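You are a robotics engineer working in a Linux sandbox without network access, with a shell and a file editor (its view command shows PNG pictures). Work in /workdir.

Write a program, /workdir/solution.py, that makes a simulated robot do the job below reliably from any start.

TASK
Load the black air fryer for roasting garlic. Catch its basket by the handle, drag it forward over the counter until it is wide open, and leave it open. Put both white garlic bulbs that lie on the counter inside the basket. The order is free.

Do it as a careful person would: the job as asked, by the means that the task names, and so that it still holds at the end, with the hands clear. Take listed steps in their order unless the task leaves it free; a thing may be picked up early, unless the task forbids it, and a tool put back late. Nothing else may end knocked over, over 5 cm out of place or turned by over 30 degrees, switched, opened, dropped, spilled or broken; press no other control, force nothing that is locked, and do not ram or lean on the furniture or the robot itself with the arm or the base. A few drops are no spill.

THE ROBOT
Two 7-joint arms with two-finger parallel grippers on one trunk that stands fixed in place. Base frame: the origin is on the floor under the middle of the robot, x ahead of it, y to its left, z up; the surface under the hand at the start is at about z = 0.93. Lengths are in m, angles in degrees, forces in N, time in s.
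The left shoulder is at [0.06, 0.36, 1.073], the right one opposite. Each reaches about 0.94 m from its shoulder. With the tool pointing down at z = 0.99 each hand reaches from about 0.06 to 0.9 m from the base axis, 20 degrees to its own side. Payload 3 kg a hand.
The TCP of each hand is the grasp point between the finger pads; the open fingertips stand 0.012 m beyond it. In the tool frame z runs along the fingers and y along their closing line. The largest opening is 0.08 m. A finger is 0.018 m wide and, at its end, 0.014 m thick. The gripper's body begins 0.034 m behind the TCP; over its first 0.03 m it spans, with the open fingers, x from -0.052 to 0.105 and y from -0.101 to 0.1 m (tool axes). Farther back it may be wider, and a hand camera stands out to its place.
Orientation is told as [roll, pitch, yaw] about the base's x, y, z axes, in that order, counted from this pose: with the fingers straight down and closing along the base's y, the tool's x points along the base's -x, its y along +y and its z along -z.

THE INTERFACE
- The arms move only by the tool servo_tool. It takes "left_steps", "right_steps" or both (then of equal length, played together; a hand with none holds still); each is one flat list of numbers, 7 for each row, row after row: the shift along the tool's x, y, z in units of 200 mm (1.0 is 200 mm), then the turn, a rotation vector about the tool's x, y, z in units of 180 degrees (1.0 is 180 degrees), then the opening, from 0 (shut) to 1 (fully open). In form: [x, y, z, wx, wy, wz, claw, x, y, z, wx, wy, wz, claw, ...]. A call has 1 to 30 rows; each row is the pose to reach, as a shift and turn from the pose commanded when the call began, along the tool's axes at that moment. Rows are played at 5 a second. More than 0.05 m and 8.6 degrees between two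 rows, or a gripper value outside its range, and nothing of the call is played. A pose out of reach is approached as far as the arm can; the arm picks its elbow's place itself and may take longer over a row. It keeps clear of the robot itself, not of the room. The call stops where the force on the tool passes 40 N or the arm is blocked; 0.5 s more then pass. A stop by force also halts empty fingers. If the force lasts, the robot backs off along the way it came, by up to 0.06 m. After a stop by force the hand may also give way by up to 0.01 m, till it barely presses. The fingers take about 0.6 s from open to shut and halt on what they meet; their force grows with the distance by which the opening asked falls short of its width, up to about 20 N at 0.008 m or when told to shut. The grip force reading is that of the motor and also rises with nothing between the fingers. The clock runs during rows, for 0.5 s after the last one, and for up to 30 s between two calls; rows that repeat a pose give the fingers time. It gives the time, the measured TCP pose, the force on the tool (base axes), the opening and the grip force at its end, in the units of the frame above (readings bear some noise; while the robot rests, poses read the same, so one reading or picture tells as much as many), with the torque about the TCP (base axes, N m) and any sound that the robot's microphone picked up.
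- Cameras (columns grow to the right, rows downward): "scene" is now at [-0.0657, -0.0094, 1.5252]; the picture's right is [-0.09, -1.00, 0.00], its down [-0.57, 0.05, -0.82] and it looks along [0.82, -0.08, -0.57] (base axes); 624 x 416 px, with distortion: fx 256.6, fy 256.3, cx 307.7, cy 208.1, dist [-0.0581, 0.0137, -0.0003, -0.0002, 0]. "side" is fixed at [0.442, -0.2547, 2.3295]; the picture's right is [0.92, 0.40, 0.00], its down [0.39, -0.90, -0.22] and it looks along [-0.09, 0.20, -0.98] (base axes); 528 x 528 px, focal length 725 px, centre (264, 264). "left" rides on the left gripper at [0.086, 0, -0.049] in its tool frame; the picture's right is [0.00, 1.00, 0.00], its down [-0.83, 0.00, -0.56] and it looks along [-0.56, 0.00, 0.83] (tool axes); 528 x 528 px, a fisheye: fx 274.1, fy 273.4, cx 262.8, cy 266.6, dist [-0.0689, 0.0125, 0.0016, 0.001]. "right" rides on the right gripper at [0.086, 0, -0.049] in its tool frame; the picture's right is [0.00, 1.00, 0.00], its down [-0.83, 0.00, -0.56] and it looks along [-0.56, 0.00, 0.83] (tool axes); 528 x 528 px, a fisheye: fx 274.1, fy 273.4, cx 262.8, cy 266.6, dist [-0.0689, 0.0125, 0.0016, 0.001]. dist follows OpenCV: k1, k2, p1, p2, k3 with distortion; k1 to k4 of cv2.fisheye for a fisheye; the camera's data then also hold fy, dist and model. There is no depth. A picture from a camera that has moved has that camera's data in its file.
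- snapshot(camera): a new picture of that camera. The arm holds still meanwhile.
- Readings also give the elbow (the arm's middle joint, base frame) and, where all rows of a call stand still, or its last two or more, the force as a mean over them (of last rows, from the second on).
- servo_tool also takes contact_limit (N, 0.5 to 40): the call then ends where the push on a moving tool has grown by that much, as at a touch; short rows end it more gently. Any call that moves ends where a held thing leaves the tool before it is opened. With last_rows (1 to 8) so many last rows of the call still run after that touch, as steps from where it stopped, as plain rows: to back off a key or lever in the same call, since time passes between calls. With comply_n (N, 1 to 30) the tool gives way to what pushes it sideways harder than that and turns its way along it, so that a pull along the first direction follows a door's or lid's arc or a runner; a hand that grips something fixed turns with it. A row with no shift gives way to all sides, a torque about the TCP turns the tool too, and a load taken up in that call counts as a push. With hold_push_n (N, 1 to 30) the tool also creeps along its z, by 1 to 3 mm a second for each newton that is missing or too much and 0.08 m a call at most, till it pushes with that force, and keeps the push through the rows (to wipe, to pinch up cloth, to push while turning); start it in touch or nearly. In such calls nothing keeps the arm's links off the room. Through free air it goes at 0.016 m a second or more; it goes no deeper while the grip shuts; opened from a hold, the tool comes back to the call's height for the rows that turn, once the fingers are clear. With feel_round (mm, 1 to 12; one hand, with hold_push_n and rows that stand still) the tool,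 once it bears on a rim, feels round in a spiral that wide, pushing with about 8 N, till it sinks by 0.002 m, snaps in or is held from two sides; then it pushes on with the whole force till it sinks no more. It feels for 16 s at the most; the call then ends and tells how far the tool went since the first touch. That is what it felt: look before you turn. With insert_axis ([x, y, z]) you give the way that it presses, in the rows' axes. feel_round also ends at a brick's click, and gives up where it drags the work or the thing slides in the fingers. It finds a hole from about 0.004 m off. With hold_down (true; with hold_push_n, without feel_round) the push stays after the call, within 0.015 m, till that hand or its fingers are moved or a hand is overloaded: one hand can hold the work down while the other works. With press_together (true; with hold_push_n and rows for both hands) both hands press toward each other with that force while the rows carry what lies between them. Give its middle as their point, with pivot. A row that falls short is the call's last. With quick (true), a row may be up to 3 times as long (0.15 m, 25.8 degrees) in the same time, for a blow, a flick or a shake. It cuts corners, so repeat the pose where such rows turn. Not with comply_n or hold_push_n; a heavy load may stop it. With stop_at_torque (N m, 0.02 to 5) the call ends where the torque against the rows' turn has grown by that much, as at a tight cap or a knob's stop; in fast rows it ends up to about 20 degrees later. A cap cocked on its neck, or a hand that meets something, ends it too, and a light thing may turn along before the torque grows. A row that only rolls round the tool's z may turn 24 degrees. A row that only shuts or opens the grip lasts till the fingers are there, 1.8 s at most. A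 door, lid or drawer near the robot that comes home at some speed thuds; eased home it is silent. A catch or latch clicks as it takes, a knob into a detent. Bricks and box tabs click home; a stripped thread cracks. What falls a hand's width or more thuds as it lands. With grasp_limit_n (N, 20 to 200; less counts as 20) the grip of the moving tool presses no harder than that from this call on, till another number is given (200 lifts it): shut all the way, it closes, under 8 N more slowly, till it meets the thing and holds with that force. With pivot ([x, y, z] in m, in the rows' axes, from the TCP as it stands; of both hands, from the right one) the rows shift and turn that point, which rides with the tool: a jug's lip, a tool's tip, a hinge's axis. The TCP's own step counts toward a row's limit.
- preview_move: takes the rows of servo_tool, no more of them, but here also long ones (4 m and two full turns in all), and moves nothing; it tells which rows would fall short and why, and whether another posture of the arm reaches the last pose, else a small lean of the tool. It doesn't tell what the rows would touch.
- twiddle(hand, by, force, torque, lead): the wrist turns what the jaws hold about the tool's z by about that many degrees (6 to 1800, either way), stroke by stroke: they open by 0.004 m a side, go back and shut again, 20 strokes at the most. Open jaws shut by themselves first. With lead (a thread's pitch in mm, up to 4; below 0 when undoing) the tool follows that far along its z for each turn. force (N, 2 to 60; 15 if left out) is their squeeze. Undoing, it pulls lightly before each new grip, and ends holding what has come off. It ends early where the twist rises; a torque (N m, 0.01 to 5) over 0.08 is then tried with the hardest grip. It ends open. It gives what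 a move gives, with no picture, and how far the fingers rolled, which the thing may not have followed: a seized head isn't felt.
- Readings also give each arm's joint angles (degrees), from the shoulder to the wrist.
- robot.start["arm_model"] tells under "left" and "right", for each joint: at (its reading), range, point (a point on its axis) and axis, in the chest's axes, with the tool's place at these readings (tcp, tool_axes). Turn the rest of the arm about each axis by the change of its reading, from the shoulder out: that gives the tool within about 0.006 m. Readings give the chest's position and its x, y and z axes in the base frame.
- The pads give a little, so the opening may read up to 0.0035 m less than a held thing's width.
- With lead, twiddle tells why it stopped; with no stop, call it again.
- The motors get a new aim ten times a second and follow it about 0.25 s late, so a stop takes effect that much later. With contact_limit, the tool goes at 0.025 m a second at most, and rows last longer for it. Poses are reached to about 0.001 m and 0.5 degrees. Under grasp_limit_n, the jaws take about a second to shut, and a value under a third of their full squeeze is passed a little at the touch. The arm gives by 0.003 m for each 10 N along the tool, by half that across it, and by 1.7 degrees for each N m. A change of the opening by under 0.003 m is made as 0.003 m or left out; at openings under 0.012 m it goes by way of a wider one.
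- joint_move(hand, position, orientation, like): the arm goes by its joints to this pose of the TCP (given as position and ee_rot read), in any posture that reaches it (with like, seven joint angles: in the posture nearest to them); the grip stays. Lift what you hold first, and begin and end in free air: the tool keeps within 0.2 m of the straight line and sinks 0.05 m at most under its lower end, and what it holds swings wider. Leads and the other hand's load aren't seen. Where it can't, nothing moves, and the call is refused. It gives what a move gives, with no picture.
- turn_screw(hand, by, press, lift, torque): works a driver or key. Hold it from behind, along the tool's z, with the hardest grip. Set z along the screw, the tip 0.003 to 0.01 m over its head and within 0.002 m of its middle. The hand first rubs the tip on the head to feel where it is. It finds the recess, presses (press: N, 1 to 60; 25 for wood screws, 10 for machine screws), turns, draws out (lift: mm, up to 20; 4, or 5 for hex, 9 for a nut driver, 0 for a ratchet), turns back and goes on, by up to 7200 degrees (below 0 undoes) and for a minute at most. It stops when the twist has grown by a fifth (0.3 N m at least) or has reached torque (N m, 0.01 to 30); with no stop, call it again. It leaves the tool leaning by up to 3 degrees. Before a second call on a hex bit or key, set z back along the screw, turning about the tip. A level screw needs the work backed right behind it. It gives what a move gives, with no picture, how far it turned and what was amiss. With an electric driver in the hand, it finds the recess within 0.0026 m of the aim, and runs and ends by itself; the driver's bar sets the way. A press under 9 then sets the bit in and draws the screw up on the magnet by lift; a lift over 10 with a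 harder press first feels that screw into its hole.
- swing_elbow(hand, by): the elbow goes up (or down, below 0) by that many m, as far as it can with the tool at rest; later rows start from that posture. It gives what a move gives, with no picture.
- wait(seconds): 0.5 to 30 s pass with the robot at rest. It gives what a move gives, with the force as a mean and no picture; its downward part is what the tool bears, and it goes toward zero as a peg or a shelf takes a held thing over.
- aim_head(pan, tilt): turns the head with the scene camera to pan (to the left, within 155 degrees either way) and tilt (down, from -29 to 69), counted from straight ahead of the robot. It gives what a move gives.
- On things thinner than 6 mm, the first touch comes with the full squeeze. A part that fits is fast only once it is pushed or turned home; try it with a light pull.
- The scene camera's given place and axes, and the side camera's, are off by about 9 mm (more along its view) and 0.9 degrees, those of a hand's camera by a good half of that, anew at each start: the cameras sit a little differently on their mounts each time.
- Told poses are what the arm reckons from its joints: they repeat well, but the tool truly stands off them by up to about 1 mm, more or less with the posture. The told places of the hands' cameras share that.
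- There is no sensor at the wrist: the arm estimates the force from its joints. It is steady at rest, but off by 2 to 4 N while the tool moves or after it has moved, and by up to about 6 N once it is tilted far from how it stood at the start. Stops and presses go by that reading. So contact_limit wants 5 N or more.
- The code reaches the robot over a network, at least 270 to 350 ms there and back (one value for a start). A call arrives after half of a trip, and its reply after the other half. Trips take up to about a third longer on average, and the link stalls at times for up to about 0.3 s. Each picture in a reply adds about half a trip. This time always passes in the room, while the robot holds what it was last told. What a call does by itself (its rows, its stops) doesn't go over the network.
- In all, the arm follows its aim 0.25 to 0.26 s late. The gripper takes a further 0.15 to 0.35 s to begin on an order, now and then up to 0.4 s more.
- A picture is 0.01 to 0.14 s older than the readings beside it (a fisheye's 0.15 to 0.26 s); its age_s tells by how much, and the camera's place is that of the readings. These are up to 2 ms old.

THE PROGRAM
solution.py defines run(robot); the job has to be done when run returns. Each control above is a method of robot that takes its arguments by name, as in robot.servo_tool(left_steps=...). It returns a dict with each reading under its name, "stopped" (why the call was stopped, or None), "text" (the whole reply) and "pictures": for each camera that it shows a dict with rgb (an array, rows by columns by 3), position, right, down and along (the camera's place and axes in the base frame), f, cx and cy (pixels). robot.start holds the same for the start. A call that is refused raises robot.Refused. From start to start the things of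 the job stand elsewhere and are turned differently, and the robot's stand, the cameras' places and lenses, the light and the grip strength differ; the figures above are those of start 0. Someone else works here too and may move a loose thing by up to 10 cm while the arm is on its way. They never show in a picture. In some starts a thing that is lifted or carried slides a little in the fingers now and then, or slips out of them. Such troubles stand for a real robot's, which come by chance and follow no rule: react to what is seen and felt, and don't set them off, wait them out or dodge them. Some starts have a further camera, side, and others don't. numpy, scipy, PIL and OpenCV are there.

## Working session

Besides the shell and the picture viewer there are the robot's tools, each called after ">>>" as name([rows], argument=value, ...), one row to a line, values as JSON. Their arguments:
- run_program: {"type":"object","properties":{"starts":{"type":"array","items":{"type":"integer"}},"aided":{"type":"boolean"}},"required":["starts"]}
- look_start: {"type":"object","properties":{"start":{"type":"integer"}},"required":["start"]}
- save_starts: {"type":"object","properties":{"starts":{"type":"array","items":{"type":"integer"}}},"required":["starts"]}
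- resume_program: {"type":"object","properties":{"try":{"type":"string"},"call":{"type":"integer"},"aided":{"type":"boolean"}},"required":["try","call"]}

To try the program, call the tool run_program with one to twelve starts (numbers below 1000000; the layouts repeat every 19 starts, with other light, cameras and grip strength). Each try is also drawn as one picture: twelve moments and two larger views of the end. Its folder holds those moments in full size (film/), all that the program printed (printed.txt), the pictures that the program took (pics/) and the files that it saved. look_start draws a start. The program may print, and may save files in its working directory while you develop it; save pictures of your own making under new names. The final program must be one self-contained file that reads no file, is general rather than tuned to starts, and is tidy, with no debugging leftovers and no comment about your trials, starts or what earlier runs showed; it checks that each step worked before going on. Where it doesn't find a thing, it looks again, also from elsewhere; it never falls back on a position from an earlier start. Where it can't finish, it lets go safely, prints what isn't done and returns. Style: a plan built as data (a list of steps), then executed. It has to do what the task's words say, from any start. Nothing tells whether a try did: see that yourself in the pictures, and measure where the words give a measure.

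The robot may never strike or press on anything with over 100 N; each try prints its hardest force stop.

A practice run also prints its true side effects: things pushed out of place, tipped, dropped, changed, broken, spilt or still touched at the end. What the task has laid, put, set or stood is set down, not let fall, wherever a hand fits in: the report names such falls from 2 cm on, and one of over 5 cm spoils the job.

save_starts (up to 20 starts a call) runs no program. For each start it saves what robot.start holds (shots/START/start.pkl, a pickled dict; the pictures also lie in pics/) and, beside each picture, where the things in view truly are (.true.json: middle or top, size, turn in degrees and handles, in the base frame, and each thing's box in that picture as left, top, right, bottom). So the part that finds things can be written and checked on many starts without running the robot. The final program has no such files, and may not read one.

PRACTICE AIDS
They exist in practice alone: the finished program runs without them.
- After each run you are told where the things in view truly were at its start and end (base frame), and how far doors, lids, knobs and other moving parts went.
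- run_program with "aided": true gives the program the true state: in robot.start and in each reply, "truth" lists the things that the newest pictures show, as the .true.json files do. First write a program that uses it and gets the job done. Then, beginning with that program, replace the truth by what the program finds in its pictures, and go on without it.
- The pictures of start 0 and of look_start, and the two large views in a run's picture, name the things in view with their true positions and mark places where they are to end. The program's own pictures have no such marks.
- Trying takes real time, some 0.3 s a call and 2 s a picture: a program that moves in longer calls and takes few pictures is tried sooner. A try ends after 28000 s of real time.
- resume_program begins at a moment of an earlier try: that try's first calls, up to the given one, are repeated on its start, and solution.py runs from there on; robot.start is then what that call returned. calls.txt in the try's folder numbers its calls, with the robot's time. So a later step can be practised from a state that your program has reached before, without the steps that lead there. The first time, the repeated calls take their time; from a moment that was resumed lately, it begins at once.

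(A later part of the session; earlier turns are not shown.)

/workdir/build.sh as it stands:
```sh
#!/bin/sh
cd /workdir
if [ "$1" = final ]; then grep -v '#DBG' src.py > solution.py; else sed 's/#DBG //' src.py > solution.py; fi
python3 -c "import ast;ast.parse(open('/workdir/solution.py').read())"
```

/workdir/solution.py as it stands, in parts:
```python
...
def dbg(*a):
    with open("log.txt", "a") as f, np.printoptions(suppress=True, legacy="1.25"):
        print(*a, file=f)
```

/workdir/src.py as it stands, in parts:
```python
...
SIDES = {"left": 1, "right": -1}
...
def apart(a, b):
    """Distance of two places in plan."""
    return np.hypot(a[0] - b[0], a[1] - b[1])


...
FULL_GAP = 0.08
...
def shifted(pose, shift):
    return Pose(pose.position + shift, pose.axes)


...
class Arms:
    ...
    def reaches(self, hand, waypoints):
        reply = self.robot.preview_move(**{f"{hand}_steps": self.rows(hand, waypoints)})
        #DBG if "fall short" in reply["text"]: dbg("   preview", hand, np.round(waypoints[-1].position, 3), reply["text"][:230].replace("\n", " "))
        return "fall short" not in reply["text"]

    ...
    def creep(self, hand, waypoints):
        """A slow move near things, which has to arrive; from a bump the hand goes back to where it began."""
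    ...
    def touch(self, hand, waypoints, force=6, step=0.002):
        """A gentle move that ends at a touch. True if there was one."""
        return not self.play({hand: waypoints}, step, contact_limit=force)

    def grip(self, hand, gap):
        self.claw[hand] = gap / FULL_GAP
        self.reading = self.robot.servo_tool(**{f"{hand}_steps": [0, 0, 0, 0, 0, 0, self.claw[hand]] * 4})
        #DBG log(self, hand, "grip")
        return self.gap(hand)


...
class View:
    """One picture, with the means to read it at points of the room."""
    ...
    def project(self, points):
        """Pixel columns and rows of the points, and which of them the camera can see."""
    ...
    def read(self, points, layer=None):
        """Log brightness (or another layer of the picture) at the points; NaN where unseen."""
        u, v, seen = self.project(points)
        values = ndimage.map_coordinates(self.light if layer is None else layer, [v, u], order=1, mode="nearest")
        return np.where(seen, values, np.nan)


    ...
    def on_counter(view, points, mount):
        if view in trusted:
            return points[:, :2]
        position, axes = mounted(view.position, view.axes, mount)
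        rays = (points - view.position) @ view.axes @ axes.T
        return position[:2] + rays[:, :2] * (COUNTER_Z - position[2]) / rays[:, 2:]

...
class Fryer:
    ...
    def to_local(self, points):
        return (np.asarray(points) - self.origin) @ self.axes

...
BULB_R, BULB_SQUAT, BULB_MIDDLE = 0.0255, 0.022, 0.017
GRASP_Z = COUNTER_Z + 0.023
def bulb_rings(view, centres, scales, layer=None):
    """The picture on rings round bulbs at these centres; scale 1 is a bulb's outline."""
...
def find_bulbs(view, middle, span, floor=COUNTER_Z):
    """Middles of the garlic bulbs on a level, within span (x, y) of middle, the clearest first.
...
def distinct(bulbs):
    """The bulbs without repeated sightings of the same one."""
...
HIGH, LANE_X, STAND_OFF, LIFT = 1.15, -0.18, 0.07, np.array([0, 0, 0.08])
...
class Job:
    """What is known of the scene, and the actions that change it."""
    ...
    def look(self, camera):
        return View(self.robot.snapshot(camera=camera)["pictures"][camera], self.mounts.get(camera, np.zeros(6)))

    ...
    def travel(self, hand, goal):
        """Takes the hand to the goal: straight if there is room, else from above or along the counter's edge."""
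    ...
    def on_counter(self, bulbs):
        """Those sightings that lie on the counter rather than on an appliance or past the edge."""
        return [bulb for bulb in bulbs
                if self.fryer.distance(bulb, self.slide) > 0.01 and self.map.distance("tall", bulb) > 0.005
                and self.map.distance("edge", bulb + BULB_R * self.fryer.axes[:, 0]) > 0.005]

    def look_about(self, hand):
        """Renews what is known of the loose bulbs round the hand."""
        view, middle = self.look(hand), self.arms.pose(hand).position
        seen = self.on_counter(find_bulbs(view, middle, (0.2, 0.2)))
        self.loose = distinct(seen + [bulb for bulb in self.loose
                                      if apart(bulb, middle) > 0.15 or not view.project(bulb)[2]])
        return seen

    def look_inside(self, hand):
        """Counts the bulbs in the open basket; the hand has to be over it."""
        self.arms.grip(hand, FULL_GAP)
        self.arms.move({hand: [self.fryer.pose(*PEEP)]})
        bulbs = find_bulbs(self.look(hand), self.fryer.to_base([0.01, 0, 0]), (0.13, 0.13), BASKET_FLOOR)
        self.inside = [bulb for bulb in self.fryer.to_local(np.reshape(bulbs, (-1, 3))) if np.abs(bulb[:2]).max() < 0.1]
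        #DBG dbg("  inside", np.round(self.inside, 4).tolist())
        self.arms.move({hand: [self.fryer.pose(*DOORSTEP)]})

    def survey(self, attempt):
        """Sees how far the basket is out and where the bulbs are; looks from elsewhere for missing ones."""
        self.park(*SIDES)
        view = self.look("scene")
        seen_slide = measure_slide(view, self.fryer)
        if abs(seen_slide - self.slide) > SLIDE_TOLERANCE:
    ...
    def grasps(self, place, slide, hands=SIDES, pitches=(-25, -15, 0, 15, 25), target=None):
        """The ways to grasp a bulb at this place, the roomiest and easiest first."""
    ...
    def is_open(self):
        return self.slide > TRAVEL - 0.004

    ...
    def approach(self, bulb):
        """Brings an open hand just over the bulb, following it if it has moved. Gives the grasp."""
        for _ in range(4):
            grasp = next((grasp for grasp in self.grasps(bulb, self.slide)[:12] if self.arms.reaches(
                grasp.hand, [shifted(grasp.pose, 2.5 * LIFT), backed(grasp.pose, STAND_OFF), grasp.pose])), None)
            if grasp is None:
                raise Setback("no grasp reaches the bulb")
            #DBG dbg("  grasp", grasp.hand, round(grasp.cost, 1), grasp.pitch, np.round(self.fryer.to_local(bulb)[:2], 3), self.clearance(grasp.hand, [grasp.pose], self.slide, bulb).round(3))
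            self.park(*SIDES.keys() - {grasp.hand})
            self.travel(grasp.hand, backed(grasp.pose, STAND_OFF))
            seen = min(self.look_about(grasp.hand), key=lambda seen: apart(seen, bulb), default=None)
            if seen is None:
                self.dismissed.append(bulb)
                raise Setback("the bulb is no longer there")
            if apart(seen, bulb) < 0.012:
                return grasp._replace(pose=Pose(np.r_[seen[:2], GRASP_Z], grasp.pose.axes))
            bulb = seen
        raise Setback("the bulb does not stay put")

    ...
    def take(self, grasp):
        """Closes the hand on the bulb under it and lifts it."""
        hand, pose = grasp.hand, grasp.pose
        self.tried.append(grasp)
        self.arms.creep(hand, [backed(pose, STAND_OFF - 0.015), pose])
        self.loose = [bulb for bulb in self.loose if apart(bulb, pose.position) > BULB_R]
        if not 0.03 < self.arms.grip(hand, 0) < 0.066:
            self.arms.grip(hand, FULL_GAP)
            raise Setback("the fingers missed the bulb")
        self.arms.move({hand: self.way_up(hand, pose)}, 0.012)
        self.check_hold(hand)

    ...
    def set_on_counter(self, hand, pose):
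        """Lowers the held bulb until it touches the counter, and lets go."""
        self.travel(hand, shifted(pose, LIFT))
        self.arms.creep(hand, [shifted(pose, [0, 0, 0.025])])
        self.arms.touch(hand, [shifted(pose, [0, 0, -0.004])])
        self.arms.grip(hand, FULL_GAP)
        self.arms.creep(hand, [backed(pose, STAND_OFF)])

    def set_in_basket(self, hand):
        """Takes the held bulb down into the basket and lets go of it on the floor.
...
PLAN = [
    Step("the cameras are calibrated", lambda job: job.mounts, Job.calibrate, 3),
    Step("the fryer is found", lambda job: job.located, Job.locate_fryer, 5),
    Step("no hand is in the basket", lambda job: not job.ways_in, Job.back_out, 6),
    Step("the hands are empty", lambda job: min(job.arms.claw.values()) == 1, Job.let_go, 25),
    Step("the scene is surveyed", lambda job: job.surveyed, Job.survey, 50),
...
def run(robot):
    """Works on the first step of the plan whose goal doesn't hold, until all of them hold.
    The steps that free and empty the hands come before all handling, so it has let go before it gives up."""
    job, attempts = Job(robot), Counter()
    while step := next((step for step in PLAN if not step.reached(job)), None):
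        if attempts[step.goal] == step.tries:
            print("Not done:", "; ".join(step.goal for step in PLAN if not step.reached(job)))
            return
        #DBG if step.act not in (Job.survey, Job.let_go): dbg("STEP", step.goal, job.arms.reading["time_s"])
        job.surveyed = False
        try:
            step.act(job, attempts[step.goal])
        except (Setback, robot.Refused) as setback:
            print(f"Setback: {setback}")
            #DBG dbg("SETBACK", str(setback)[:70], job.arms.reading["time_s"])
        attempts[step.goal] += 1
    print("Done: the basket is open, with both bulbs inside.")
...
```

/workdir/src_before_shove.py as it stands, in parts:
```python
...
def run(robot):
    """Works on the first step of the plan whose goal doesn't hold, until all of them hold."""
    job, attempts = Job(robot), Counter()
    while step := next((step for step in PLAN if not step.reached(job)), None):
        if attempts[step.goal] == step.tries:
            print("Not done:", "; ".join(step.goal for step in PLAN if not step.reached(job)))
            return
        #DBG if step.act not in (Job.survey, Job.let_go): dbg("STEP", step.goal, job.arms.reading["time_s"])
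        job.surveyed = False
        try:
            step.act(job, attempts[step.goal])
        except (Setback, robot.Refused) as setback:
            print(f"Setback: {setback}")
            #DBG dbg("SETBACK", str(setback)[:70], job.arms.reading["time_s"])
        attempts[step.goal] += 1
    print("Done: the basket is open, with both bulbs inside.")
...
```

```bash
cd /workdir && grep -B8 -A10 "no longer" runs/018_start212/log.txt | cut -c1-120; ls runs/018_start212/pics/*.png | xargs -n1 basename | tail -16 | tr '\n' ' '; echo; ls runs/018_start215/pics/*.png | xargs -n1 basename | tail -n +12 | tr '\n' ' '
```

```text
    patch [0.421  0.7402] 0.29 warm 0.70 0.63
    patch [ 0.445  -0.6028] 0.33 warm 0.50 0.47
    patch [ 0.4985 -0.2903] 0.71 warm 0.06 0.14
    patch [0.52   0.0627] 0.52 warm -0.01 -0.08
  loose [[-0.091, -0.341], [-0.198, -0.297]]
STEP one bulb is in the basket 142.3
  grasp right 0.0 -15 [-0.198 -0.297] [[0.094 0.19  0.063]]
    weak [ 0.419 -0.296] 0.27
SETBACK the bulb is no longer there 147.1
  slide 0.201
    patch [0.421  0.7402] 0.3 warm 0.70 0.63
    patch [ 0.434  -0.3283] 0.61 warm 0.09 0.16
    patch [ 0.445  -0.6028] 0.35 warm 0.49 0.47
    patch [ 0.499  -0.2903] 0.71 warm 0.07 0.15
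    patch [0.5185 0.0632] 0.5 warm -0.00 -0.06
  loose [[-0.09, -0.341], [-0.155, -0.379]]
STEP one bulb is in the basket 151.2
  grasp right 0.0 -15 [-0.09  -0.341] [[0.104 0.075 0.017]]
    patch [ 0.4311 -0.3271] 0.49 warm 0.10 0.18
026_left.png 031_right.png 033_right.png 039_scene.png 044_right.png 063_scene.png 067_right.png 081_scene.png 085_right.png 089_scene.png 093_right.png 127_right.png 132_scene.png 136_right.png 160_right.png 164_scene.png 
021_scene.png 023_left.png 026_left.png 031_right.png 033_right.png 037_scene.png 042_left.png 062_scene.png 066_left.png 
```

```bash
cd /workdir && cat > t_la.py <<'E'
import sys,glob,json,re,cv2,numpy as np,importlib.util
def load(p,n):
    sp=importlib.util.spec_from_file_location(n,p);m=importlib.util.module_from_spec(sp);sp.loader.exec_module(m);return m
M=load('src.py','b')
num=lambda t:np.array(re.findall(r'-?\d+\.?\d*',t),float)
def view(d,name):
    log=open(d+'/log.txt').read()
    ms=re.findall(r'mount \[.*\] \d+ (\[.*\])',log)
    mount=num(ms[{'left':0,'right':1,'scene':2}[name.split('_')[1]]])/1000
    f=f'{d}/pics/{name}.png'
    pic=json.load(open(f[:-4]+'.json'));pic['rgb']=cv2.imread(f)[...,::-1]
    return M.View(pic,mount)
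if __name__=='__main__':
    out=[]
    for d,n,pts in (('runs/018_start215','066_left',[[0.392,0.301],[0.332,0.197]]),('runs/018_start212','085_right',[[0.432,-0.327],[0.499,-0.29]])):
        v=view(d,n);im=v.picture['rgb'][...,::-1].copy()
        for p in pts:
            c=np.array([[*p,0.947]]);u,w,s=v.project(c);print(n,p,u,w,s)
            core,rim,around=M.bulb_rings(v,c,(0.35,0.75,1.4));print(np.round(np.minimum(core,rim+.15)-around,1))
            cv2.circle(im,(int(u[0]),int(w[0])),3,(0,0,255),-1)
        out.append(im)
    cv2.imwrite('v/la.png',np.hstack(out))
E
python3 t_la.py
```

```text
066_left [0.392, 0.301] [394.56314854] [331.1432112] [ True]
[[nan nan nan nan nan nan nan nan nan nan 0.5 0.6 0.6 0.7 0.6 0.6 0.7 0.4
  0.1 0.3 0.6 0.6 0.3 nan]]
066_left [0.332, 0.197] [258.00361303] [268.09253655] [ True]
[[1.1 1.  1.  0.8 0.6 0.8 1.  0.8 0.9 0.8 1.  0.9 1.  0.9 0.8 0.6 0.4 0.8
  0.8 0.8 0.7 0.7 0.9 1.1]]
085_right [0.432, -0.327] [136.0659835] [307.38314106] [ True]
[[-0.2 -0.1 -0.1 -0.2  nan  nan  nan  nan  nan  nan  nan  nan  0.5  0.2
   0.1  0.2  0.3  0.3  1.3  0.9  0.2  0.  -0.2 -0.2]]
085_right [0.499, -0.29] [203.86904808] [350.68662248] [ True]
[[ nan  nan  nan  nan  nan  1.4  0.   0.4  1.7  1.5  0.4  0.4  0.4  0.4
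   0.3  0.2  0.1  0.3 -0.4 -0.2 -0.1 -0.3 -0.2  nan]]
```

View /workdir/v/la.png

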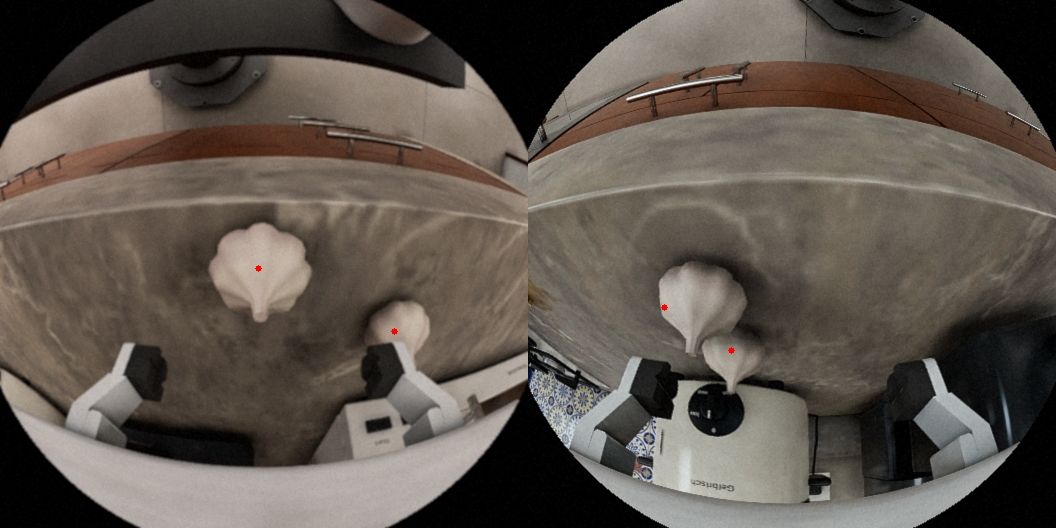

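```bash
cd /workdir && cp src.py src_before_215.py && python3 - <<'E'
s=open('src.py').read()
def rep(a,b):
    global s
    assert s.count(a)==1,a
    s=s.replace(a,b)
rep('''        """Renews what is known of the loose bulbs round the hand."""
        view, middle = self.look(hand), self.arms.pose(hand).position
        seen = self.on_counter(find_bulbs(view, middle, (0.2, 0.2)))
        self.loose = distinct(seen + [bulb for bulb in self.loose
                                      if apart(bulb, middle) > 0.15 or not view.project(bulb)[2]])
        return seen
''','''        """Adds the bulbs round the hand to the known ones; those that it doesn't see may be hidden by it."""
        seen = self.on_counter(find_bulbs(self.look(hand), self.arms.pose(hand).position, (0.2, 0.2)))
        self.loose = distinct(seen + self.loose)
        return seen

    def forget(self, place):
        self.loose = [bulb for bulb in self.loose if apart(bulb, place) > BULB_R]
''')
rep('''            seen = min(self.look_about(grasp.hand), key=lambda seen: apart(seen, bulb), default=None)
            if seen is None:
                self.dismissed.append(bulb)
''','''            self.forget(bulb)
            seen = min(self.look_about(grasp.hand), key=lambda seen: apart(seen, bulb), default=None)
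            if seen is None:
                self.tried.append(grasp)
                self.dismissed.append(bulb)
''')
rep('''        self.loose = [bulb for bulb in self.loose if apart(bulb, pose.position) > BULB_R]
''','''        self.forget(pose.position)
''')
rep('''        self.travel(hand, shifted(pose, LIFT))
        self.arms.creep(hand, [shifted(pose, [0, 0, 0.025])])
''','''        try:
            self.travel(hand, shifted(pose, LIFT))
            self.arms.creep(hand, [shifted(pose, [0, 0, 0.025])])
        except Setback:
            self.loose.append(pose.position)  # the spot counts as taken until the next survey
            raise
''')
rep('''                self.arms.grip(hand, FULL_GAP)


Step =''','''                self.arms.grip(hand, FULL_GAP)

    def give_up(self):
        """Lowers a bulb that is still held onto whatever is under it, and lets go of it there."""
        for hand in filter(self.arms.holds, SIDES):
            pose = self.arms.pose(hand)
            self.arms.touch(hand, [shifted(pose, [0, 0, GRASP_Z - pose.position[2]])])
            self.arms.grip(hand, FULL_GAP)
            self.arms.touch(hand, [shifted(pose, LIFT / 2)], 10, 0.004)


Step =''')
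rep('''all of them hold.
    The steps that free and empty the hands come before all handling, so it has let go before it gives up."""
''','''all of them hold."""
''')
rep('''        if attempts[step.goal] == step.tries:
''','''        if attempts[step.goal] == step.tries:
            job.give_up()
''')
rep("Job.let_go, 25)","Job.let_go, 30)")
open('src.py','w').write(s)
E
./build.sh final && awk 'length>120{print FILENAME":"FNR": "length}' solution.py
cat > stress2.py <<'E'


# ---- stress harness (development only)
def adjoin(job, attempt):
    """Start 215: forget the other bulb before choosing a spot. Others: set one bulb right beside the other."""
    rng = np.random.default_rng(int(job.robot.start["pictures"]["scene"]["rgb"].sum()))
    job.adjoined = True
    ys = sorted(job.fryer.to_local(b)[1] for b in job.loose)
    if 0 < ys[0] < 0.06 and 0.12 < ys[1] < 0.17:
        job.forget = lambda place: setattr(job, "loose", []) if not job.is_open() else Job.forget(job, place)
        return
    first, other = sorted(job.loose, key=lambda b: abs(b[1]))
    grasp = job.approach(first)
    job.take(grasp)
    for _ in range(500):
        a = rng.uniform(0, 2 * np.pi)
        spot = other + rng.uniform(0.056, 0.06) * np.array([np.cos(a), np.sin(a), 0])
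        ways = job.grasps(spot, 0.0, [grasp.hand], [grasp.pitch])
        if ways and job.fryer.to_local(spot)[0] > -0.23 and ways[0].cost < 5 and job.arms.reaches(grasp.hand, [shifted(ways[0].pose, LIFT), ways[0].pose]):
            break
    dbg("  ADJOIN", job.fryer.to_local(spot).round(3), job.fryer.to_local(other).round(3), round(ways[0].cost, 1))
    job.set_on_counter(grasp.hand, ways[0].pose)


PLAN.insert(5, Step("adjoined", lambda job: hasattr(job, "adjoined"), adjoin, 2))
E
./build.sh && cat stress2.py >> solution.py
```

```text
(no output)
```

>>> run_program(starts=[215,219,222,233,235])

```text
start 215: the program ran to its end; ended at 399 s after 164 calls; force stops 0; side effects: none; picture: runs/019_start215/film.png
truly, at the start (base frame, m): air fryer basket middle [0.667, 0.05, 1.018], slid to 0.0 (shut 0.0, open 0.195); garlic bulb middle [0.332, 0.197, 0.957], turned 19.0 degrees; garlic bulb middle [0.346, 0.09, 0.957], turned -167.0 degrees; microwave time dial middle [0.503, 0.342, 1.087], turned to -0.0 degrees (shut 0.0, open 330.0); air fryer timer dial middle [0.598, 0.005, 1.16], turned to 0.0 degrees (shut 0.0, open 270.0); air fryer temperature dial middle [0.598, 0.095, 1.16], turned to 0.0 degrees (shut 0.0, open 270.0); microwave start button middle [0.512, 0.319, 0.979], slid to -0.0 (shut 0.0, open 0.002); rice cooker lid middle [0.683, -0.33, 1.145], turned -90.0 degrees; microwave stop button middle [0.512, 0.363, 0.979], slid to -0.0 (shut 0.0, open 0.002); rice cooker heat dial middle [0.553, -0.33, 0.982], turned to 210.0 degrees (shut 210.0, open 0.0); microwave door middle [0.528, 0.586, 1.081], turned to 0.0 degrees (shut 0.0, open 100.0); rice cooker middle [0.683, -0.33, 1.025], turned -90.0 degrees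; empanada middle [0.395, -0.403, 0.941], turned 90.0 degrees; rice cooker plug middle [0.938, -0.18, 1.13], turned -90.0 degrees; bread roll middle [0.38, 0.63, 0.953]; rice cooker cord middle [0.876, -0.216, 0.972]
truly, at the end (base frame, m): air fryer basket middle [0.473, 0.05, 1.018], slid to 0.1946 (shut 0.0, open 0.195); garlic bulb middle [0.621, 0.047, 0.989], turned 22.0 degrees; air fryer basket inside top [0.55, 0.05, 0.962], turned -90.0 degrees; garlic bulb middle [0.55, 0.049, 0.989], turned 178.0 degrees; microwave time dial middle [0.503, 0.342, 1.087], turned to -0.0 degrees (shut 0.0, open 330.0); microwave door middle [0.528, 0.586, 1.081], turned to 0.0 degrees (shut 0.0, open 100.0); empanada middle [0.395, -0.403, 0.941], turned 90.0 degrees; bread roll middle [0.38, 0.63, 0.953]; microwave stop button middle [0.512, 0.363, 0.979], slid to -0.0 (shut 0.0, open 0.002); microwave start button middle [0.512, 0.319, 0.979], slid to -0.0 (shut 0.0, open 0.002); rice cooker heat dial middle [0.553, -0.33, 0.982], turned to 210.0 degrees (shut 210.0, open 0.0); bread roll middle [0.39, 0.74, 0.953]; rice cooker lid middle [0.683, -0.33, 1.145], turned -90.0 degrees
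truly, parts that move: air fryer basket slides from 0 (shut) to 195 (open) mm: 0 at the start, 0 to 195 on the way, 194.6 at the end; microwave time dial turns from 0 (shut) to 330 (open) degrees: -0 at the start, -0 to -0 on the way, -0 at the end; air fryer timer dial turns from 0 (shut) to 270 (open) degrees: 0 at the start, 0 to 0 on the way, 0 at the end; air fryer temperature dial turns from 0 (shut) to 270 (open) degrees: 0 at the start, 0 to 0 on the way, 0 at the end; microwave start button slides from 0 (shut) to 2 (open) mm: -0 at the start, -0 to -0 on the way, -0 at the end; microwave stop button slides from 0 (shut) to 2 (open) mm: -0 at the start, -0 to -0 on the way, -0 at the end; rice cooker heat dial turns from 210 (shut) to 0 (open) degrees: 210 at the start, 210 to 210 on the way, 210 at the end; microwave door turns from 0 (shut) to 100 (open) degrees: 0 at the start, 0 to 0 on the way, 0 at the end
Setback: stopped in row 9 (left hand): the force on the tool changed by as much as was asked
Done: the basket is open, with both bulbs inside.

start 219: the program ran to its end; ended at 329 s after 127 calls; force stops 0; side effects: none; picture: runs/019_start219/film.png
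truly, at the start (base frame, m): air fryer basket middle [0.667, 0.1, 1.018], slid to 0.0 (shut 0.0, open 0.195); garlic bulb middle [0.37, -0.098, 0.957], turned 3.0 degrees; garlic bulb middle [0.497, -0.202, 0.957], turned -90.0 degrees; air fryer temperature dial middle [0.598, 0.145, 1.16], turned to 0.0 degrees (shut 0.0, open 270.0); rice cooker lid middle [0.683, -0.28, 1.145], turned -90.0 degrees; rice cooker heat dial middle [0.553, -0.28, 0.982], turned to 210.0 degrees (shut 210.0, open 0.0); air fryer timer dial middle [0.598, 0.055, 1.16], turned to 0.0 degrees (shut 0.0, open 270.0); microwave time dial middle [0.502, 0.392, 1.087], turned to -0.0 degrees (shut 0.0, open 330.0); rice cooker middle [0.683, -0.28, 1.025], turned -90.0 degrees; microwave start button middle [0.512, 0.37, 0.979], slid to -0.0 (shut 0.0, open 0.002); microwave stop button middle [0.512, 0.414, 0.979], slid to -0.0 (shut 0.0, open 0.002); empanada middle [0.396, -0.556, 0.941], turned 90.0 degrees; rice cooker cord middle [0.876, -0.166, 0.972]; rice cooker plug middle [0.938, -0.13, 1.13], turned -90.0 degrees
truly, at the end (base frame, m): air fryer basket middle [0.473, 0.1, 1.018], slid to 0.1944 (shut 0.0, open 0.195); garlic bulb middle [0.548, 0.103, 0.989], turned -41.0 degrees; air fryer basket inside top [0.55, 0.1, 0.962], turned -90.0 degrees; garlic bulb middle [0.625, 0.099, 0.989], turned -113.0 degrees; microwave time dial middle [0.502, 0.392, 1.087], turned to -0.0 degrees (shut 0.0, open 330.0); empanada middle [0.396, -0.556, 0.941], turned 90.0 degrees; microwave stop button middle [0.512, 0.414, 0.979], slid to -0.0 (shut 0.0, open 0.002); microwave door middle [0.528, 0.636, 1.081], turned to 0.0 degrees (shut 0.0, open 100.0); microwave start button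 middle [0.512, 0.37, 0.979], slid to -0.0 (shut 0.0, open 0.002); bread roll middle [0.38, 0.68, 0.953]; rice cooker heat dial middle [0.553, -0.28, 0.982], turned to 210.0 degrees (shut 210.0, open 0.0); rice cooker lid middle [0.683, -0.28, 1.145], turned -90.0 degrees; air fryer temperature dial middle [0.598, 0.145, 1.16], turned to 0.0 degrees (shut 0.0, open 270.0); bread roll middle [0.39, 0.79, 0.953]
truly, parts that move: air fryer basket slides from 0 (shut) to 195 (open) mm: 0 at the start, 0 to 194.9 on the way, 194.4 at the end; air fryer temperature dial turns from 0 (shut) to 270 (open) degrees: 0 at the start, 0 to 0 on the way, 0 at the end; rice cooker heat dial turns from 210 (shut) to 0 (open) degrees: 210 at the start, 210 to 210 on the way, 210 at the end; air fryer timer dial turns from 0 (shut) to 270 (open) degrees: 0 at the start, 0 to 0 on the way, 0 at the end; microwave time dial turns from 0 (shut) to 330 (open) degrees: -0 at the start, -0 to -0 on the way, -0 at the end; microwave start button slides from 0 (shut) to 2 (open) mm: -0 at the start, -0 to -0 on the way, -0 at the end; microwave stop button slides from 0 (shut) to 2 (open) mm: -0 at the start, -0 to -0 on the way, -0 at the end; microwave door turns from 0 (shut) to 100 (open) degrees: 0 at the start, 0 to 0 on the way, 0 at the end
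Done: the basket is open, with both bulbs inside.

start 222: the program ran to its end; ended at 307 s after 125 calls; force stops 0; side effects: none; picture: runs/019_start222/film.png
truly, at the start (base frame, m): air fryer basket middle [0.667, 0.05, 1.018], slid to 0.0 (shut 0.0, open 0.195); garlic bulb middle [0.33, -0.058, 0.957], turned 125.0 degrees; garlic bulb middle [0.326, -0.296, 0.957], turned 92.0 degrees; air fryer temperature dial middle [0.598, 0.095, 1.16], turned to 0.0 degrees (shut 0.0, open 270.0); rice cooker lid middle [0.683, -0.33, 1.145], turned -90.0 degrees; air fryer timer dial middle [0.598, 0.005, 1.16], turned to 0.0 degrees (shut 0.0, open 270.0); microwave time dial middle [0.503, 0.342, 1.087], turned to -0.0 degrees (shut 0.0, open 330.0); rice cooker heat dial middle [0.553, -0.33, 0.982], turned to 210.0 degrees (shut 210.0, open 0.0); rice cooker middle [0.683, -0.33, 1.025], turned -90.0 degrees; microwave start button middle [0.512, 0.319, 0.979], slid to -0.0 (shut 0.0, open 0.002); microwave stop button middle [0.512, 0.363, 0.979], slid to -0.0 (shut 0.0, open 0.002); air fryer plug middle [0.938, 0.235, 1.2], turned -90.0 degrees; rice cooker plug middle [0.938, -0.18, 1.13], turned -90.0 degrees; air fryer cord middle [0.902, 0.229, 1.021]; microwave door middle [0.528, 0.586, 1.081], turned to 0.0 degrees (shut 0.0, open 100.0); empanada middle [0.395, -0.563, 0.941], turned 90.0 degrees
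truly, at the end (base frame, m): air fryer basket middle [0.473, 0.05, 1.018], slid to 0.1948 (shut 0.0, open 0.195); garlic bulb middle [0.62, 0.047, 0.989], turned 120.0 degrees; air fryer basket inside top [0.55, 0.05, 0.962], turned -90.0 degrees; garlic bulb middle [0.562, 0.05, 0.989], turned 90.0 degrees; microwave time dial middle [0.503, 0.342, 1.087], turned to -0.0 degrees (shut 0.0, open 330.0); microwave door middle [0.528, 0.586, 1.081], turned to 0.0 degrees (shut 0.0, open 100.0); empanada middle [0.395, -0.563, 0.941], turned 90.0 degrees; microwave stop button middle [0.512, 0.363, 0.979], slid to -0.0 (shut 0.0, open 0.002); bread roll middle [0.38, 0.63, 0.953]; microwave start button middle [0.512, 0.319, 0.979], slid to -0.0 (shut 0.0, open 0.002); rice cooker heat dial middle [0.553, -0.33, 0.982], turned to 210.0 degrees (shut 210.0, open 0.0); bread roll middle [0.39, 0.74, 0.953]; rice cooker lid middle [0.683, -0.33, 1.145], turned -90.0 degrees
truly, parts that move: air fryer basket slides from 0 (shut) to 195 (open) mm: 0 at the start, 0 to 194.9 on the way, 194.8 at the end; air fryer temperature dial turns from 0 (shut) to 270 (open) degrees: 0 at the start, 0 to 0 on the way, 0 at the end; air fryer timer dial turns from 0 (shut) to 270 (open) degrees: 0 at the start, 0 to 0 on the way, 0 at the end; microwave time dial turns from 0 (shut) to 330 (open) degrees: -0 at the start, -0 to -0 on the way, -0 at the end; rice cooker heat dial turns from 210 (shut) to 0 (open) degrees: 210 at the start, 210 to 210 on the way, 210 at the end; microwave start button slides from 0 (shut) to 2 (open) mm: -0 at the start, -0 to -0 on the way, -0 at the end; microwave stop button slides from 0 (shut) to 2 (open) mm: -0 at the start, -0 to -0 on the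 way, -0 at the end; microwave door turns from 0 (shut) to 100 (open) degrees: 0 at the start, 0 to 0 on the way, 0 at the end
Done: the basket is open, with both bulbs inside.

start 233: the program ran to its end; ended at 344 s after 145 calls; force stops 0; side effects: none; picture: runs/019_start233/film.png
truly, at the start (base frame, m): air fryer basket middle [0.717, 0.1, 1.018], slid to 0.0 (shut 0.0, open 0.195); garlic bulb middle [0.493, 0.518, 0.957], turned 86.0 degrees; garlic bulb middle [0.388, 0.308, 0.957], turned -170.0 degrees; microwave time dial middle [0.552, 0.392, 1.087], turned to -0.0 degrees (shut 0.0, open 330.0); air fryer timer dial middle [0.648, 0.055, 1.16], turned to 0.0 degrees (shut 0.0, open 270.0); microwave stop button middle [0.562, 0.414, 0.979], slid to -0.0 (shut 0.0, open 0.002); microwave start button middle [0.562, 0.37, 0.979], slid to -0.0 (shut 0.0, open 0.002); air fryer temperature dial middle [0.648, 0.145, 1.16], turned to 0.0 degrees (shut 0.0, open 270.0); microwave door middle [0.578, 0.636, 1.081], turned to 0.0 degrees (shut 0.0, open 100.0); bread roll middle [0.43, 0.68, 0.953]; rice cooker lid middle [0.733, -0.28, 1.145], turned -90.0 degrees; rice cooker heat dial middle [0.603, -0.28, 0.982], turned to 210.0 degrees (shut 210.0, open 0.0); microwave turntable middle [0.758, 0.628, 0.978], turned to 0.0 degrees (shut 0.0, open 90.0); empanada middle [0.445, -0.239, 0.941], turned 90.0 degrees; rice cooker middle [0.733, -0.28, 1.025], turned -90.0 degrees; bread roll middle [0.44, 0.79, 0.953]
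truly, at the end (base frame, m): air fryer basket middle [0.523, 0.1, 1.018], slid to 0.1944 (shut 0.0, open 0.195); garlic bulb middle [0.598, 0.103, 0.989], turned 69.0 degrees; air fryer basket inside top [0.6, 0.1, 0.962], turned -90.0 degrees; garlic bulb middle [0.671, 0.099, 0.989], turned -158.0 degrees; microwave time dial middle [0.552, 0.392, 1.087], turned to -0.0 degrees (shut 0.0, open 330.0); microwave stop button middle [0.562, 0.414, 0.979], slid to -0.0 (shut 0.0, open 0.002); microwave door middle [0.578, 0.636, 1.081], turned to 0.0 degrees (shut 0.0, open 100.0); microwave start button middle [0.562, 0.37, 0.979], slid to -0.0 (shut 0.0, open 0.002); bread roll middle [0.43, 0.68, 0.953]; empanada middle [0.445, -0.239, 0.941], turned 90.0 degrees; rice cooker heat dial middle [0.603, -0.28, 0.982], turned to 210.0 degrees (shut 210.0, open 0.0)
truly, parts that move: air fryer basket slides from 0 (shut) to 195 (open) mm: 0 at the start, 0 to 195 on the way, 194.4 at the end; microwave time dial turns from 0 (shut) to 330 (open) degrees: -0 at the start, -0 to -0 on the way, -0 at the end; air fryer timer dial turns from 0 (shut) to 270 (open) degrees: 0 at the start, 0 to 0 on the way, 0 at the end; microwave stop button slides from 0 (shut) to 2 (open) mm: -0 at the start, -0 to -0 on the way, -0 at the end; microwave start button slides from 0 (shut) to 2 (open) mm: -0 at the start, -0 to -0 on the way, -0 at the end; air fryer temperature dial turns from 0 (shut) to 270 (open) degrees: 0 at the start, 0 to 0 on the way, 0 at the end; microwave door turns from 0 (shut) to 100 (open) degrees: 0 at the start, 0 to 0 on the way, 0 at the end; rice cooker heat dial turns from 210 (shut) to 0 (open) degrees: 210 at the start, 210 to 210 on the way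, 210 at the end
Done: the basket is open, with both bulbs inside.

start 235: the program ran to its end; ended at 292 s after 125 calls; force stops 0; side effects: none; picture: runs/019_start235/film.png
truly, at the start (base frame, m): air fryer basket middle [0.617, 0.0, 1.018], slid to 0.0 (shut 0.0, open 0.195); garlic bulb middle [0.437, -0.186, 0.957], turned -18.0 degrees; garlic bulb middle [0.284, -0.254, 0.957], turned 65.0 degrees; air fryer temperature dial middle [0.548, 0.045, 1.16], turned to 0.0 degrees (shut 0.0, open 270.0); air fryer timer dial middle [0.548, -0.045, 1.16], turned to 0.0 degrees (shut 0.0, open 270.0); microwave time dial middle [0.453, 0.292, 1.087], turned to -0.0 degrees (shut 0.0, open 330.0); rice cooker lid middle [0.633, -0.38, 1.145], turned -90.0 degrees; rice cooker heat dial middle [0.503, -0.38, 0.982], turned to 210.0 degrees (shut 210.0, open 0.0); microwave start button middle [0.462, 0.27, 0.979], slid to -0.0 (shut 0.0, open 0.002); rice cooker middle [0.633, -0.38, 1.025], turned -90.0 degrees; microwave stop button middle [0.462, 0.314, 0.979], slid to -0.0 (shut 0.0, open 0.002); air fryer plug middle [0.888, 0.185, 1.2], turned -90.0 degrees; tin of sweetcorn middle [0.689, -0.158, 1.538], turned -67.0 degrees
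truly, at the end (base frame, m): air fryer basket middle [0.423, 0.0, 1.018], slid to 0.1949 (shut 0.0, open 0.195); garlic bulb middle [0.572, 0.0, 0.989], turned -113.0 degrees; air fryer basket inside top [0.5, 0.0, 0.962], turned -90.0 degrees; garlic bulb middle [0.522, 0.0, 0.989], turned 67.0 degrees; microwave door middle [0.478, 0.536, 1.081], turned to 0.0 degrees (shut 0.0, open 100.0); microwave time dial middle [0.453, 0.292, 1.087], turned to -0.0 degrees (shut 0.0, open 330.0); bread roll middle [0.33, 0.58, 0.953]; microwave stop button middle [0.462, 0.314, 0.979], slid to -0.0 (shut 0.0, open 0.002); rice cooker heat dial middle [0.503, -0.38, 0.982], turned to 210.0 degrees (shut 210.0, open 0.0); microwave start button middle [0.462, 0.27, 0.979], slid to -0.0 (shut 0.0, open 0.002); rice cooker lid middle [0.633, -0.38, 1.145], turned -90.0 degrees; empanada middle [0.346, -0.664, 0.941], turned 90.0 degrees; bread roll middle [0.34, 0.69, 0.953]; rice cooker middle [0.633, -0.38, 1.025], turned -90.0 degrees; microwave turntable middle [0.658, 0.528, 0.978], turned to 0.0 degrees (shut 0.0, open 90.0)
truly, parts that move: air fryer basket slides from 0 (shut) to 195 (open) mm: 0 at the start, 0 to 195 on the way, 194.9 at the end; air fryer temperature dial turns from 0 (shut) to 270 (open) degrees: 0 at the start, 0 to 0 on the way, 0 at the end; air fryer timer dial turns from 0 (shut) to 270 (open) degrees: 0 at the start, 0 to 0 on the way, 0 at the end; microwave time dial turns from 0 (shut) to 330 (open) degrees: -0 at the start, -0 to -0 on the way, -0 at the end; rice cooker heat dial turns from 210 (shut) to 0 (open) degrees: 210 at the start, 210 to 210 on the way, 210 at the end; microwave start button slides from 0 (shut) to 2 (open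) mm: -0 at the start, -0 to -0 on the way, -0 at the end; microwave stop button slides from 0 (shut) to 2 (open) mm: -0 at the start, -0 to -0 on the way, -0 at the end; microwave door turns from 0 (shut) to 100 (open) degrees: 0 at the start, 0 to 0 on the way, 0 at the end
Done: the basket is open, with both bulbs inside.
```

```bash
cd /workdir && for s in 219 222 233 235; do echo == $s; sed -n '/ADJOIN/,/STEP both/p' runs/019_start$s/log.txt | grep -v "slide\|pulled\|inside" | sed 's/ warm.*//; s/STEP no bulb.*way/CLEAR/; s/STEP the basket is wide/ /; s/STEP one bulb is in the basket/ONE/' | tr -s ' ' | tr '\n' '|' | cut -c1-760; echo; done
```

```text
== 219
 ADJOIN [-0.071 -0.254 0.947] [-0.043 -0.304 0.947] 1.2| patch [ 0.3964 -0.5272] 0.28| patch [ 0.4604 -0.2447] 0.77| patch [ 0.4704 -0.1527] 0.79| patch [0.6494 0.7668] 0.32| loose [[-0.071, -0.254], [-0.08, -0.346]]| open 105.7| patch [ 0.3959 -0.5275] 0.3| patch [0.4499 0.1235] 0.4| patch [ 0.4604 -0.2445] 0.75| patch [ 0.4689 -0.1535] 0.78| weak [0.544 0.36 ] 0.24| patch [0.6499 0.767 ] 0.36| loose [[-0.072, -0.254], [-0.08, -0.345]]|ONE 145.8| grasp right 0.4 -25 [-0.08 -0.345] [[0.118 0.073 0.011]]| patch [ 0.4603 -0.243 ] 0.83| patch [ 0.4718 -0.1455] 0.78| patch [0.6274 0.0989] 2.16| weak [ 0.395 -0.528] 0.24| patch [0.4574 0.126 ] 0.38| patch [ 0.4689 -0.1535] 0.73| weak [0.544 0.359] 0.22| patch [0.6684 0.1055] 1.76| patch [0.6429 0.7655] 0.

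== 222
 ADJOIN [-0.218 -0.292 0.947] [-0.214 -0.35 0.947] 2.0| patch [ 0.3192 -0.237 ] 0.55| patch [ 0.3227 -0.297 ] 0.42| patch [ 0.3917 -0.578 ] 0.34| loose [[-0.219, -0.292], [-0.215, -0.352]]| open 103.7| patch [ 0.3191 -0.2366] 0.54| patch [ 0.3226 -0.2971] 0.43| weak [ 0.393 -0.579] 0.27| weak [ 0.392 -0.539] 0.2| patch [0.4571 0.0609] 0.43| loose [[-0.219, -0.289], [-0.215, -0.349]]|ONE 141.3| grasp right 1.2 0 [-0.219 -0.289] [[0.08 0.197 0.007]]| patch [ 0.3183 -0.2373] 0.46| patch [0.6196 0.0508] 2.12| patch [ 0.3231 -0.2951] 0.52| patch [ 0.3916 -0.5786] 0.35| weak [ 0.391 -0.538] 0.24| patch [0.4576 0.0604] 0.47| patch [0.6661 0.0524] 1.5| loose [[-0.215, -0.347]]|STEP both bulbs are in the basket 231.2|

== 233
 ADJOIN [-0.147 0.383 0.947] [-0.1 0.42 0.947] 0.1| weak [ 0.441 -0.26 ] 0.28| patch [ 0.4424 -0.2064] 0.37| patch [0.4434 0.4891] 0.68| patch [0.4929 0.5226] 0.53| loose [[-0.149, 0.386], [-0.1, 0.42]]| open 121.8| patch [0.4439 0.4895] 0.68| patch [ 0.4429 -0.2065] 0.43| patch [0.4929 0.523 ] 0.53| patch [0.5094 0.121 ] 0.44| weak [0.591 0.361] 0.27| weak [0.661 0.196] 0.23| loose [[-0.149, 0.388], [-0.1, 0.422]]|ONE 160.9| grasp left 0.7 -15 [-0.149 0.388] [[0.145 0.077 0.007]]| patch [0.4463 0.4892] 0.8| patch [0.6709 0.102 ] 2.11| patch [ 0.4429 -0.2065] 0.41| patch [0.4929 0.5225] 0.81| patch [0.5154 0.1225] 0.53| patch [0.5914 0.3615] 0.29| patch [0.7229 0.109 ] 1.58| loose [[-0.1, 0.422]]|STEP both bulbs are in the basket 254.5|

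== 235
 ADJOIN [-0.199 -0.198 0.947] [-0.208 -0.257 0.947] 3.7| patch [ 0.2846 -0.2584] 0.6| patch [ 0.2886 -0.1949] 0.8| patch [ 0.3451 -0.6369] 0.37| weak [0.489 0.506] 0.26| weak [0.49 0.65] 0.23| loose [[-0.202, -0.197], [-0.206, -0.26]]| open 97.6| patch [ 0.2845 -0.2588] 0.61| patch [ 0.289 -0.1953] 0.79| patch [ 0.344 -0.6368] 0.32| patch [ 0.3925 -0.0008] 0.4| weak [0.489 0.505] 0.26| weak [0.49 0.649] 0.23| loose [[-0.202, -0.196], [-0.206, -0.26]]|ONE 134.3| grasp right 0.9 0 [-0.202 -0.196] [[0.039 0.174 0.01 ]]| patch [ 0.2853 -0.2578] 0.71| patch [ 0.2878 -0.1938] 0.55| patch [0.573 0.0008] 2.06| patch [ 0.285 -0.2578] 0.64| patch [ 0.3435 -0.6363] 0.31| patch [ 0.394 -0.0008] 0.28| weak [0.489 0.505] 0.24| patch [0.6115 0.0002] 2.2| loose [[-0
```

```bash
cd /workdir && python3 - <<'E'
import glob,re,numpy as np
acc=[];rej=[]
for f in glob.glob('runs/01[0-9]_*/log.txt'):
    log=open(f).read()
    fr=np.array(re.findall(r'-?\d+\.?\d*',(re.findall(r'fine 4 (\[.*?\])',log) or ['[0 0 0]'])[0]),float)/1000
    for m in re.finditer(r'patch \[\s*(\S+)\s+(\S+?)\s*\] (\S+) warm (\S+) (\S+)',log):
        x,y,c,o,t=map(float,m.groups());x-=fr[0];y-=fr[1]
        if -0.25<x<-0.03 and abs(y)>0.16 and c<1.2:
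            mg=o-min(t,0.35)-0.12
            (acc if mg<0 else rej).append((round(mg,2),c,round(x,2),round(y,2),f[5:17]))
print(len(acc),len(rej));print('accepted, least margin',sorted(acc)[-6:]);print('rejected, least margin',sorted(rej)[:8])
print('accepted weakest',sorted(acc,key=lambda a:a[1])[:8])
E
./build.sh && cat >> solution.py <<'E'


# ---- give-up harness (development only)
def hold(job, attempt):
    grasp = job.approach(job.loose[0])
    job.take(grasp)


PLAN[3] = PLAN[3]._replace(tries=0)
PLAN.insert(5, Step("held", lambda job: False, hold, 3))
E
```

```text
589 248
accepted, least margin [(-0.15, 0.4, np.float64(-0.2), np.float64(-0.3), '015_start22/'), (-0.15, 0.41, np.float64(-0.09), np.float64(0.43), '019_start233'), (-0.14, 0.34, np.float64(-0.22), np.float64(-0.35), '017_start203'), (-0.13, 0.3, np.float64(-0.15), np.float64(-0.32), '014_start108'), (-0.12, 0.46, np.float64(-0.1), np.float64(-0.48), '012_start55/'), (-0.1, 0.41, np.float64(-0.1), np.float64(-0.48), '017_start207')]
rejected, least margin [(0.01, 0.31, np.float64(-0.15), np.float64(-0.65), '018_start212'), (0.02, 0.28, np.float64(-0.15), np.float64(-0.43), '019_start215'), (0.02, 0.3, np.float64(-0.19), np.float64(-0.52), '018_start218'), (0.02, 0.3, np.float64(-0.18), np.float64(-0.52), '018_start218'), (0.02, 0.31, np.float64(-0.18), np.float64(-0.52), '018_start218'), (0.02, 0.34, np.float64(-0.15), np.float64(-0.65), '018_start212'), (0.02, 0.35, np.float64(-0.15), np.float64(-0.65), '018_start212'), (0.02, 0.37, np.float64(-0.15), np.float64(-0.59), '010_start20/')]
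accepted weakest [(-0.16, 0.29, np.float64(-0.12), np.float64(0.33), '017_start208'), (-0.13, 0.3, np.float64(-0.15), np.float64(-0.32), '014_start108'), (-0.17, 0.3, np.float64(-0.09), np.float64(0.4), '014_start100'), (-0.2, 0.31, np.float64(-0.13), np.float64(-0.29), '014_start108'), (-0.17, 0.31, np.float64(-0.2), np.float64(-0.3), '015_start22/'), (-0.18, 0.33, np.float64(-0.04), np.float64(-0.31), '016_start200'), (-0.18, 0.34, np.float64(-0.19), np.float64(-0.17), '016_start201'), (-0.14, 0.34, np.float64(-0.22), np.float64(-0.35), '017_start203')]
```

>>> run_program(starts=[209])

```text
start 209: the program ran to its end; ended at 104 s after 49 calls; force stops 0; side effects: none; picture: runs/020_start209/film.png
truly, at the start (base frame, m): air fryer basket middle [0.617, 0.05, 1.018], slid to 0.0 (shut 0.0, open 0.195); garlic bulb middle [0.38, 0.289, 0.957], turned 109.0 degrees; garlic bulb middle [0.396, -0.314, 0.957], turned -4.0 degrees; air fryer temperature dial middle [0.548, 0.095, 1.16], turned to 0.0 degrees (shut 0.0, open 270.0); air fryer timer dial middle [0.548, 0.005, 1.16], turned to 0.0 degrees (shut 0.0, open 270.0); microwave time dial middle [0.453, 0.342, 1.087], turned to -0.0 degrees (shut 0.0, open 330.0); microwave start button middle [0.462, 0.319, 0.979], slid to -0.0 (shut 0.0, open 0.002); microwave stop button middle [0.462, 0.363, 0.979], slid to -0.0 (shut 0.0, open 0.002); rice cooker lid middle [0.633, -0.33, 1.145], turned -90.0 degrees; rice cooker heat dial middle [0.503, -0.33, 0.982], turned to 210.0 degrees (shut 210.0, open 0.0); rice cooker middle [0.633, -0.33, 1.025], turned -90.0 degrees; microwave door middle [0.478, 0.586, 1.081], turned to 0.0 degrees (shut 0.0, open 100.0); rice cooker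 plug middle [0.888, -0.18, 1.13], turned -90.0 degrees; empanada middle [0.385, -0.45, 0.941], turned 90.0 degrees; air fryer plug middle [0.888, 0.235, 1.2], turned -90.0 degrees; rice cooker cord middle [0.826, -0.216, 0.972]
truly, at the end (base frame, m): air fryer basket middle [0.617, 0.05, 1.018], slid to 0.0 (shut 0.0, open 0.195); garlic bulb middle [0.316, 0.25, 0.957], turned 102.0 degrees; garlic bulb middle [0.396, -0.314, 0.957], turned -4.0 degrees; microwave start button middle [0.462, 0.319, 0.979], slid to -0.0 (shut 0.0, open 0.002); microwave stop button middle [0.462, 0.363, 0.979], slid to -0.0 (shut 0.0, open 0.002); empanada middle [0.385, -0.45, 0.941], turned 90.0 degrees; air fryer temperature dial middle [0.548, 0.095, 1.16], turned to 0.0 degrees (shut 0.0, open 270.0); rice cooker heat dial middle [0.503, -0.33, 0.982], turned to 210.0 degrees (shut 210.0, open 0.0); air fryer timer dial middle [0.548, 0.005, 1.16], turned to 0.0 degrees (shut 0.0, open 270.0); rice cooker lid middle [0.633, -0.33, 1.145], turned -90.0 degrees; microwave door middle [0.478, 0.586, 1.081], turned to 0.0 degrees (shut 0.0, open 100.0); bread roll middle [0.33, 0.63, 0.953]; rice cooker middle [0.633, -0.33, 1.025], turned -90.0 degrees; vegetable top drawer middle [0.487, 0.36, 0.692], slid to 0.0 (shut 0.0, open 0.457)
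truly, parts that move: air fryer basket slides from 0 (shut) to 195 (open) mm: 0 at the start, 0 to 0 on the way, 0 at the end; air fryer temperature dial turns from 0 (shut) to 270 (open) degrees: 0 at the start, 0 to 0 on the way, 0 at the end; air fryer timer dial turns from 0 (shut) to 270 (open) degrees: 0 at the start, 0 to 0 on the way, 0 at the end; microwave time dial turns from 0 (shut) to 330 (open) degrees: -0 at the start, -0 to -0 on the way, -0 at the end; microwave start button slides from 0 (shut) to 2 (open) mm: -0 at the start, -0 to -0 on the way, -0 at the end; microwave stop button slides from 0 (shut) to 2 (open) mm: -0 at the start, -0 to -0 on the way, -0 at the end; rice cooker heat dial turns from 210 (shut) to 0 (open) degrees: 210 at the start, 210 to 210 on the way, 210 at the end; microwave door turns from 0 (shut) to 100 (open) degrees: 0 at the start, 0 to 0 on the way, 0 at the end
Not done: the scene is surveyed; held; the basket is wide open; one bulb is in the basket; both bulbs are in the basket; the hands are clear
```

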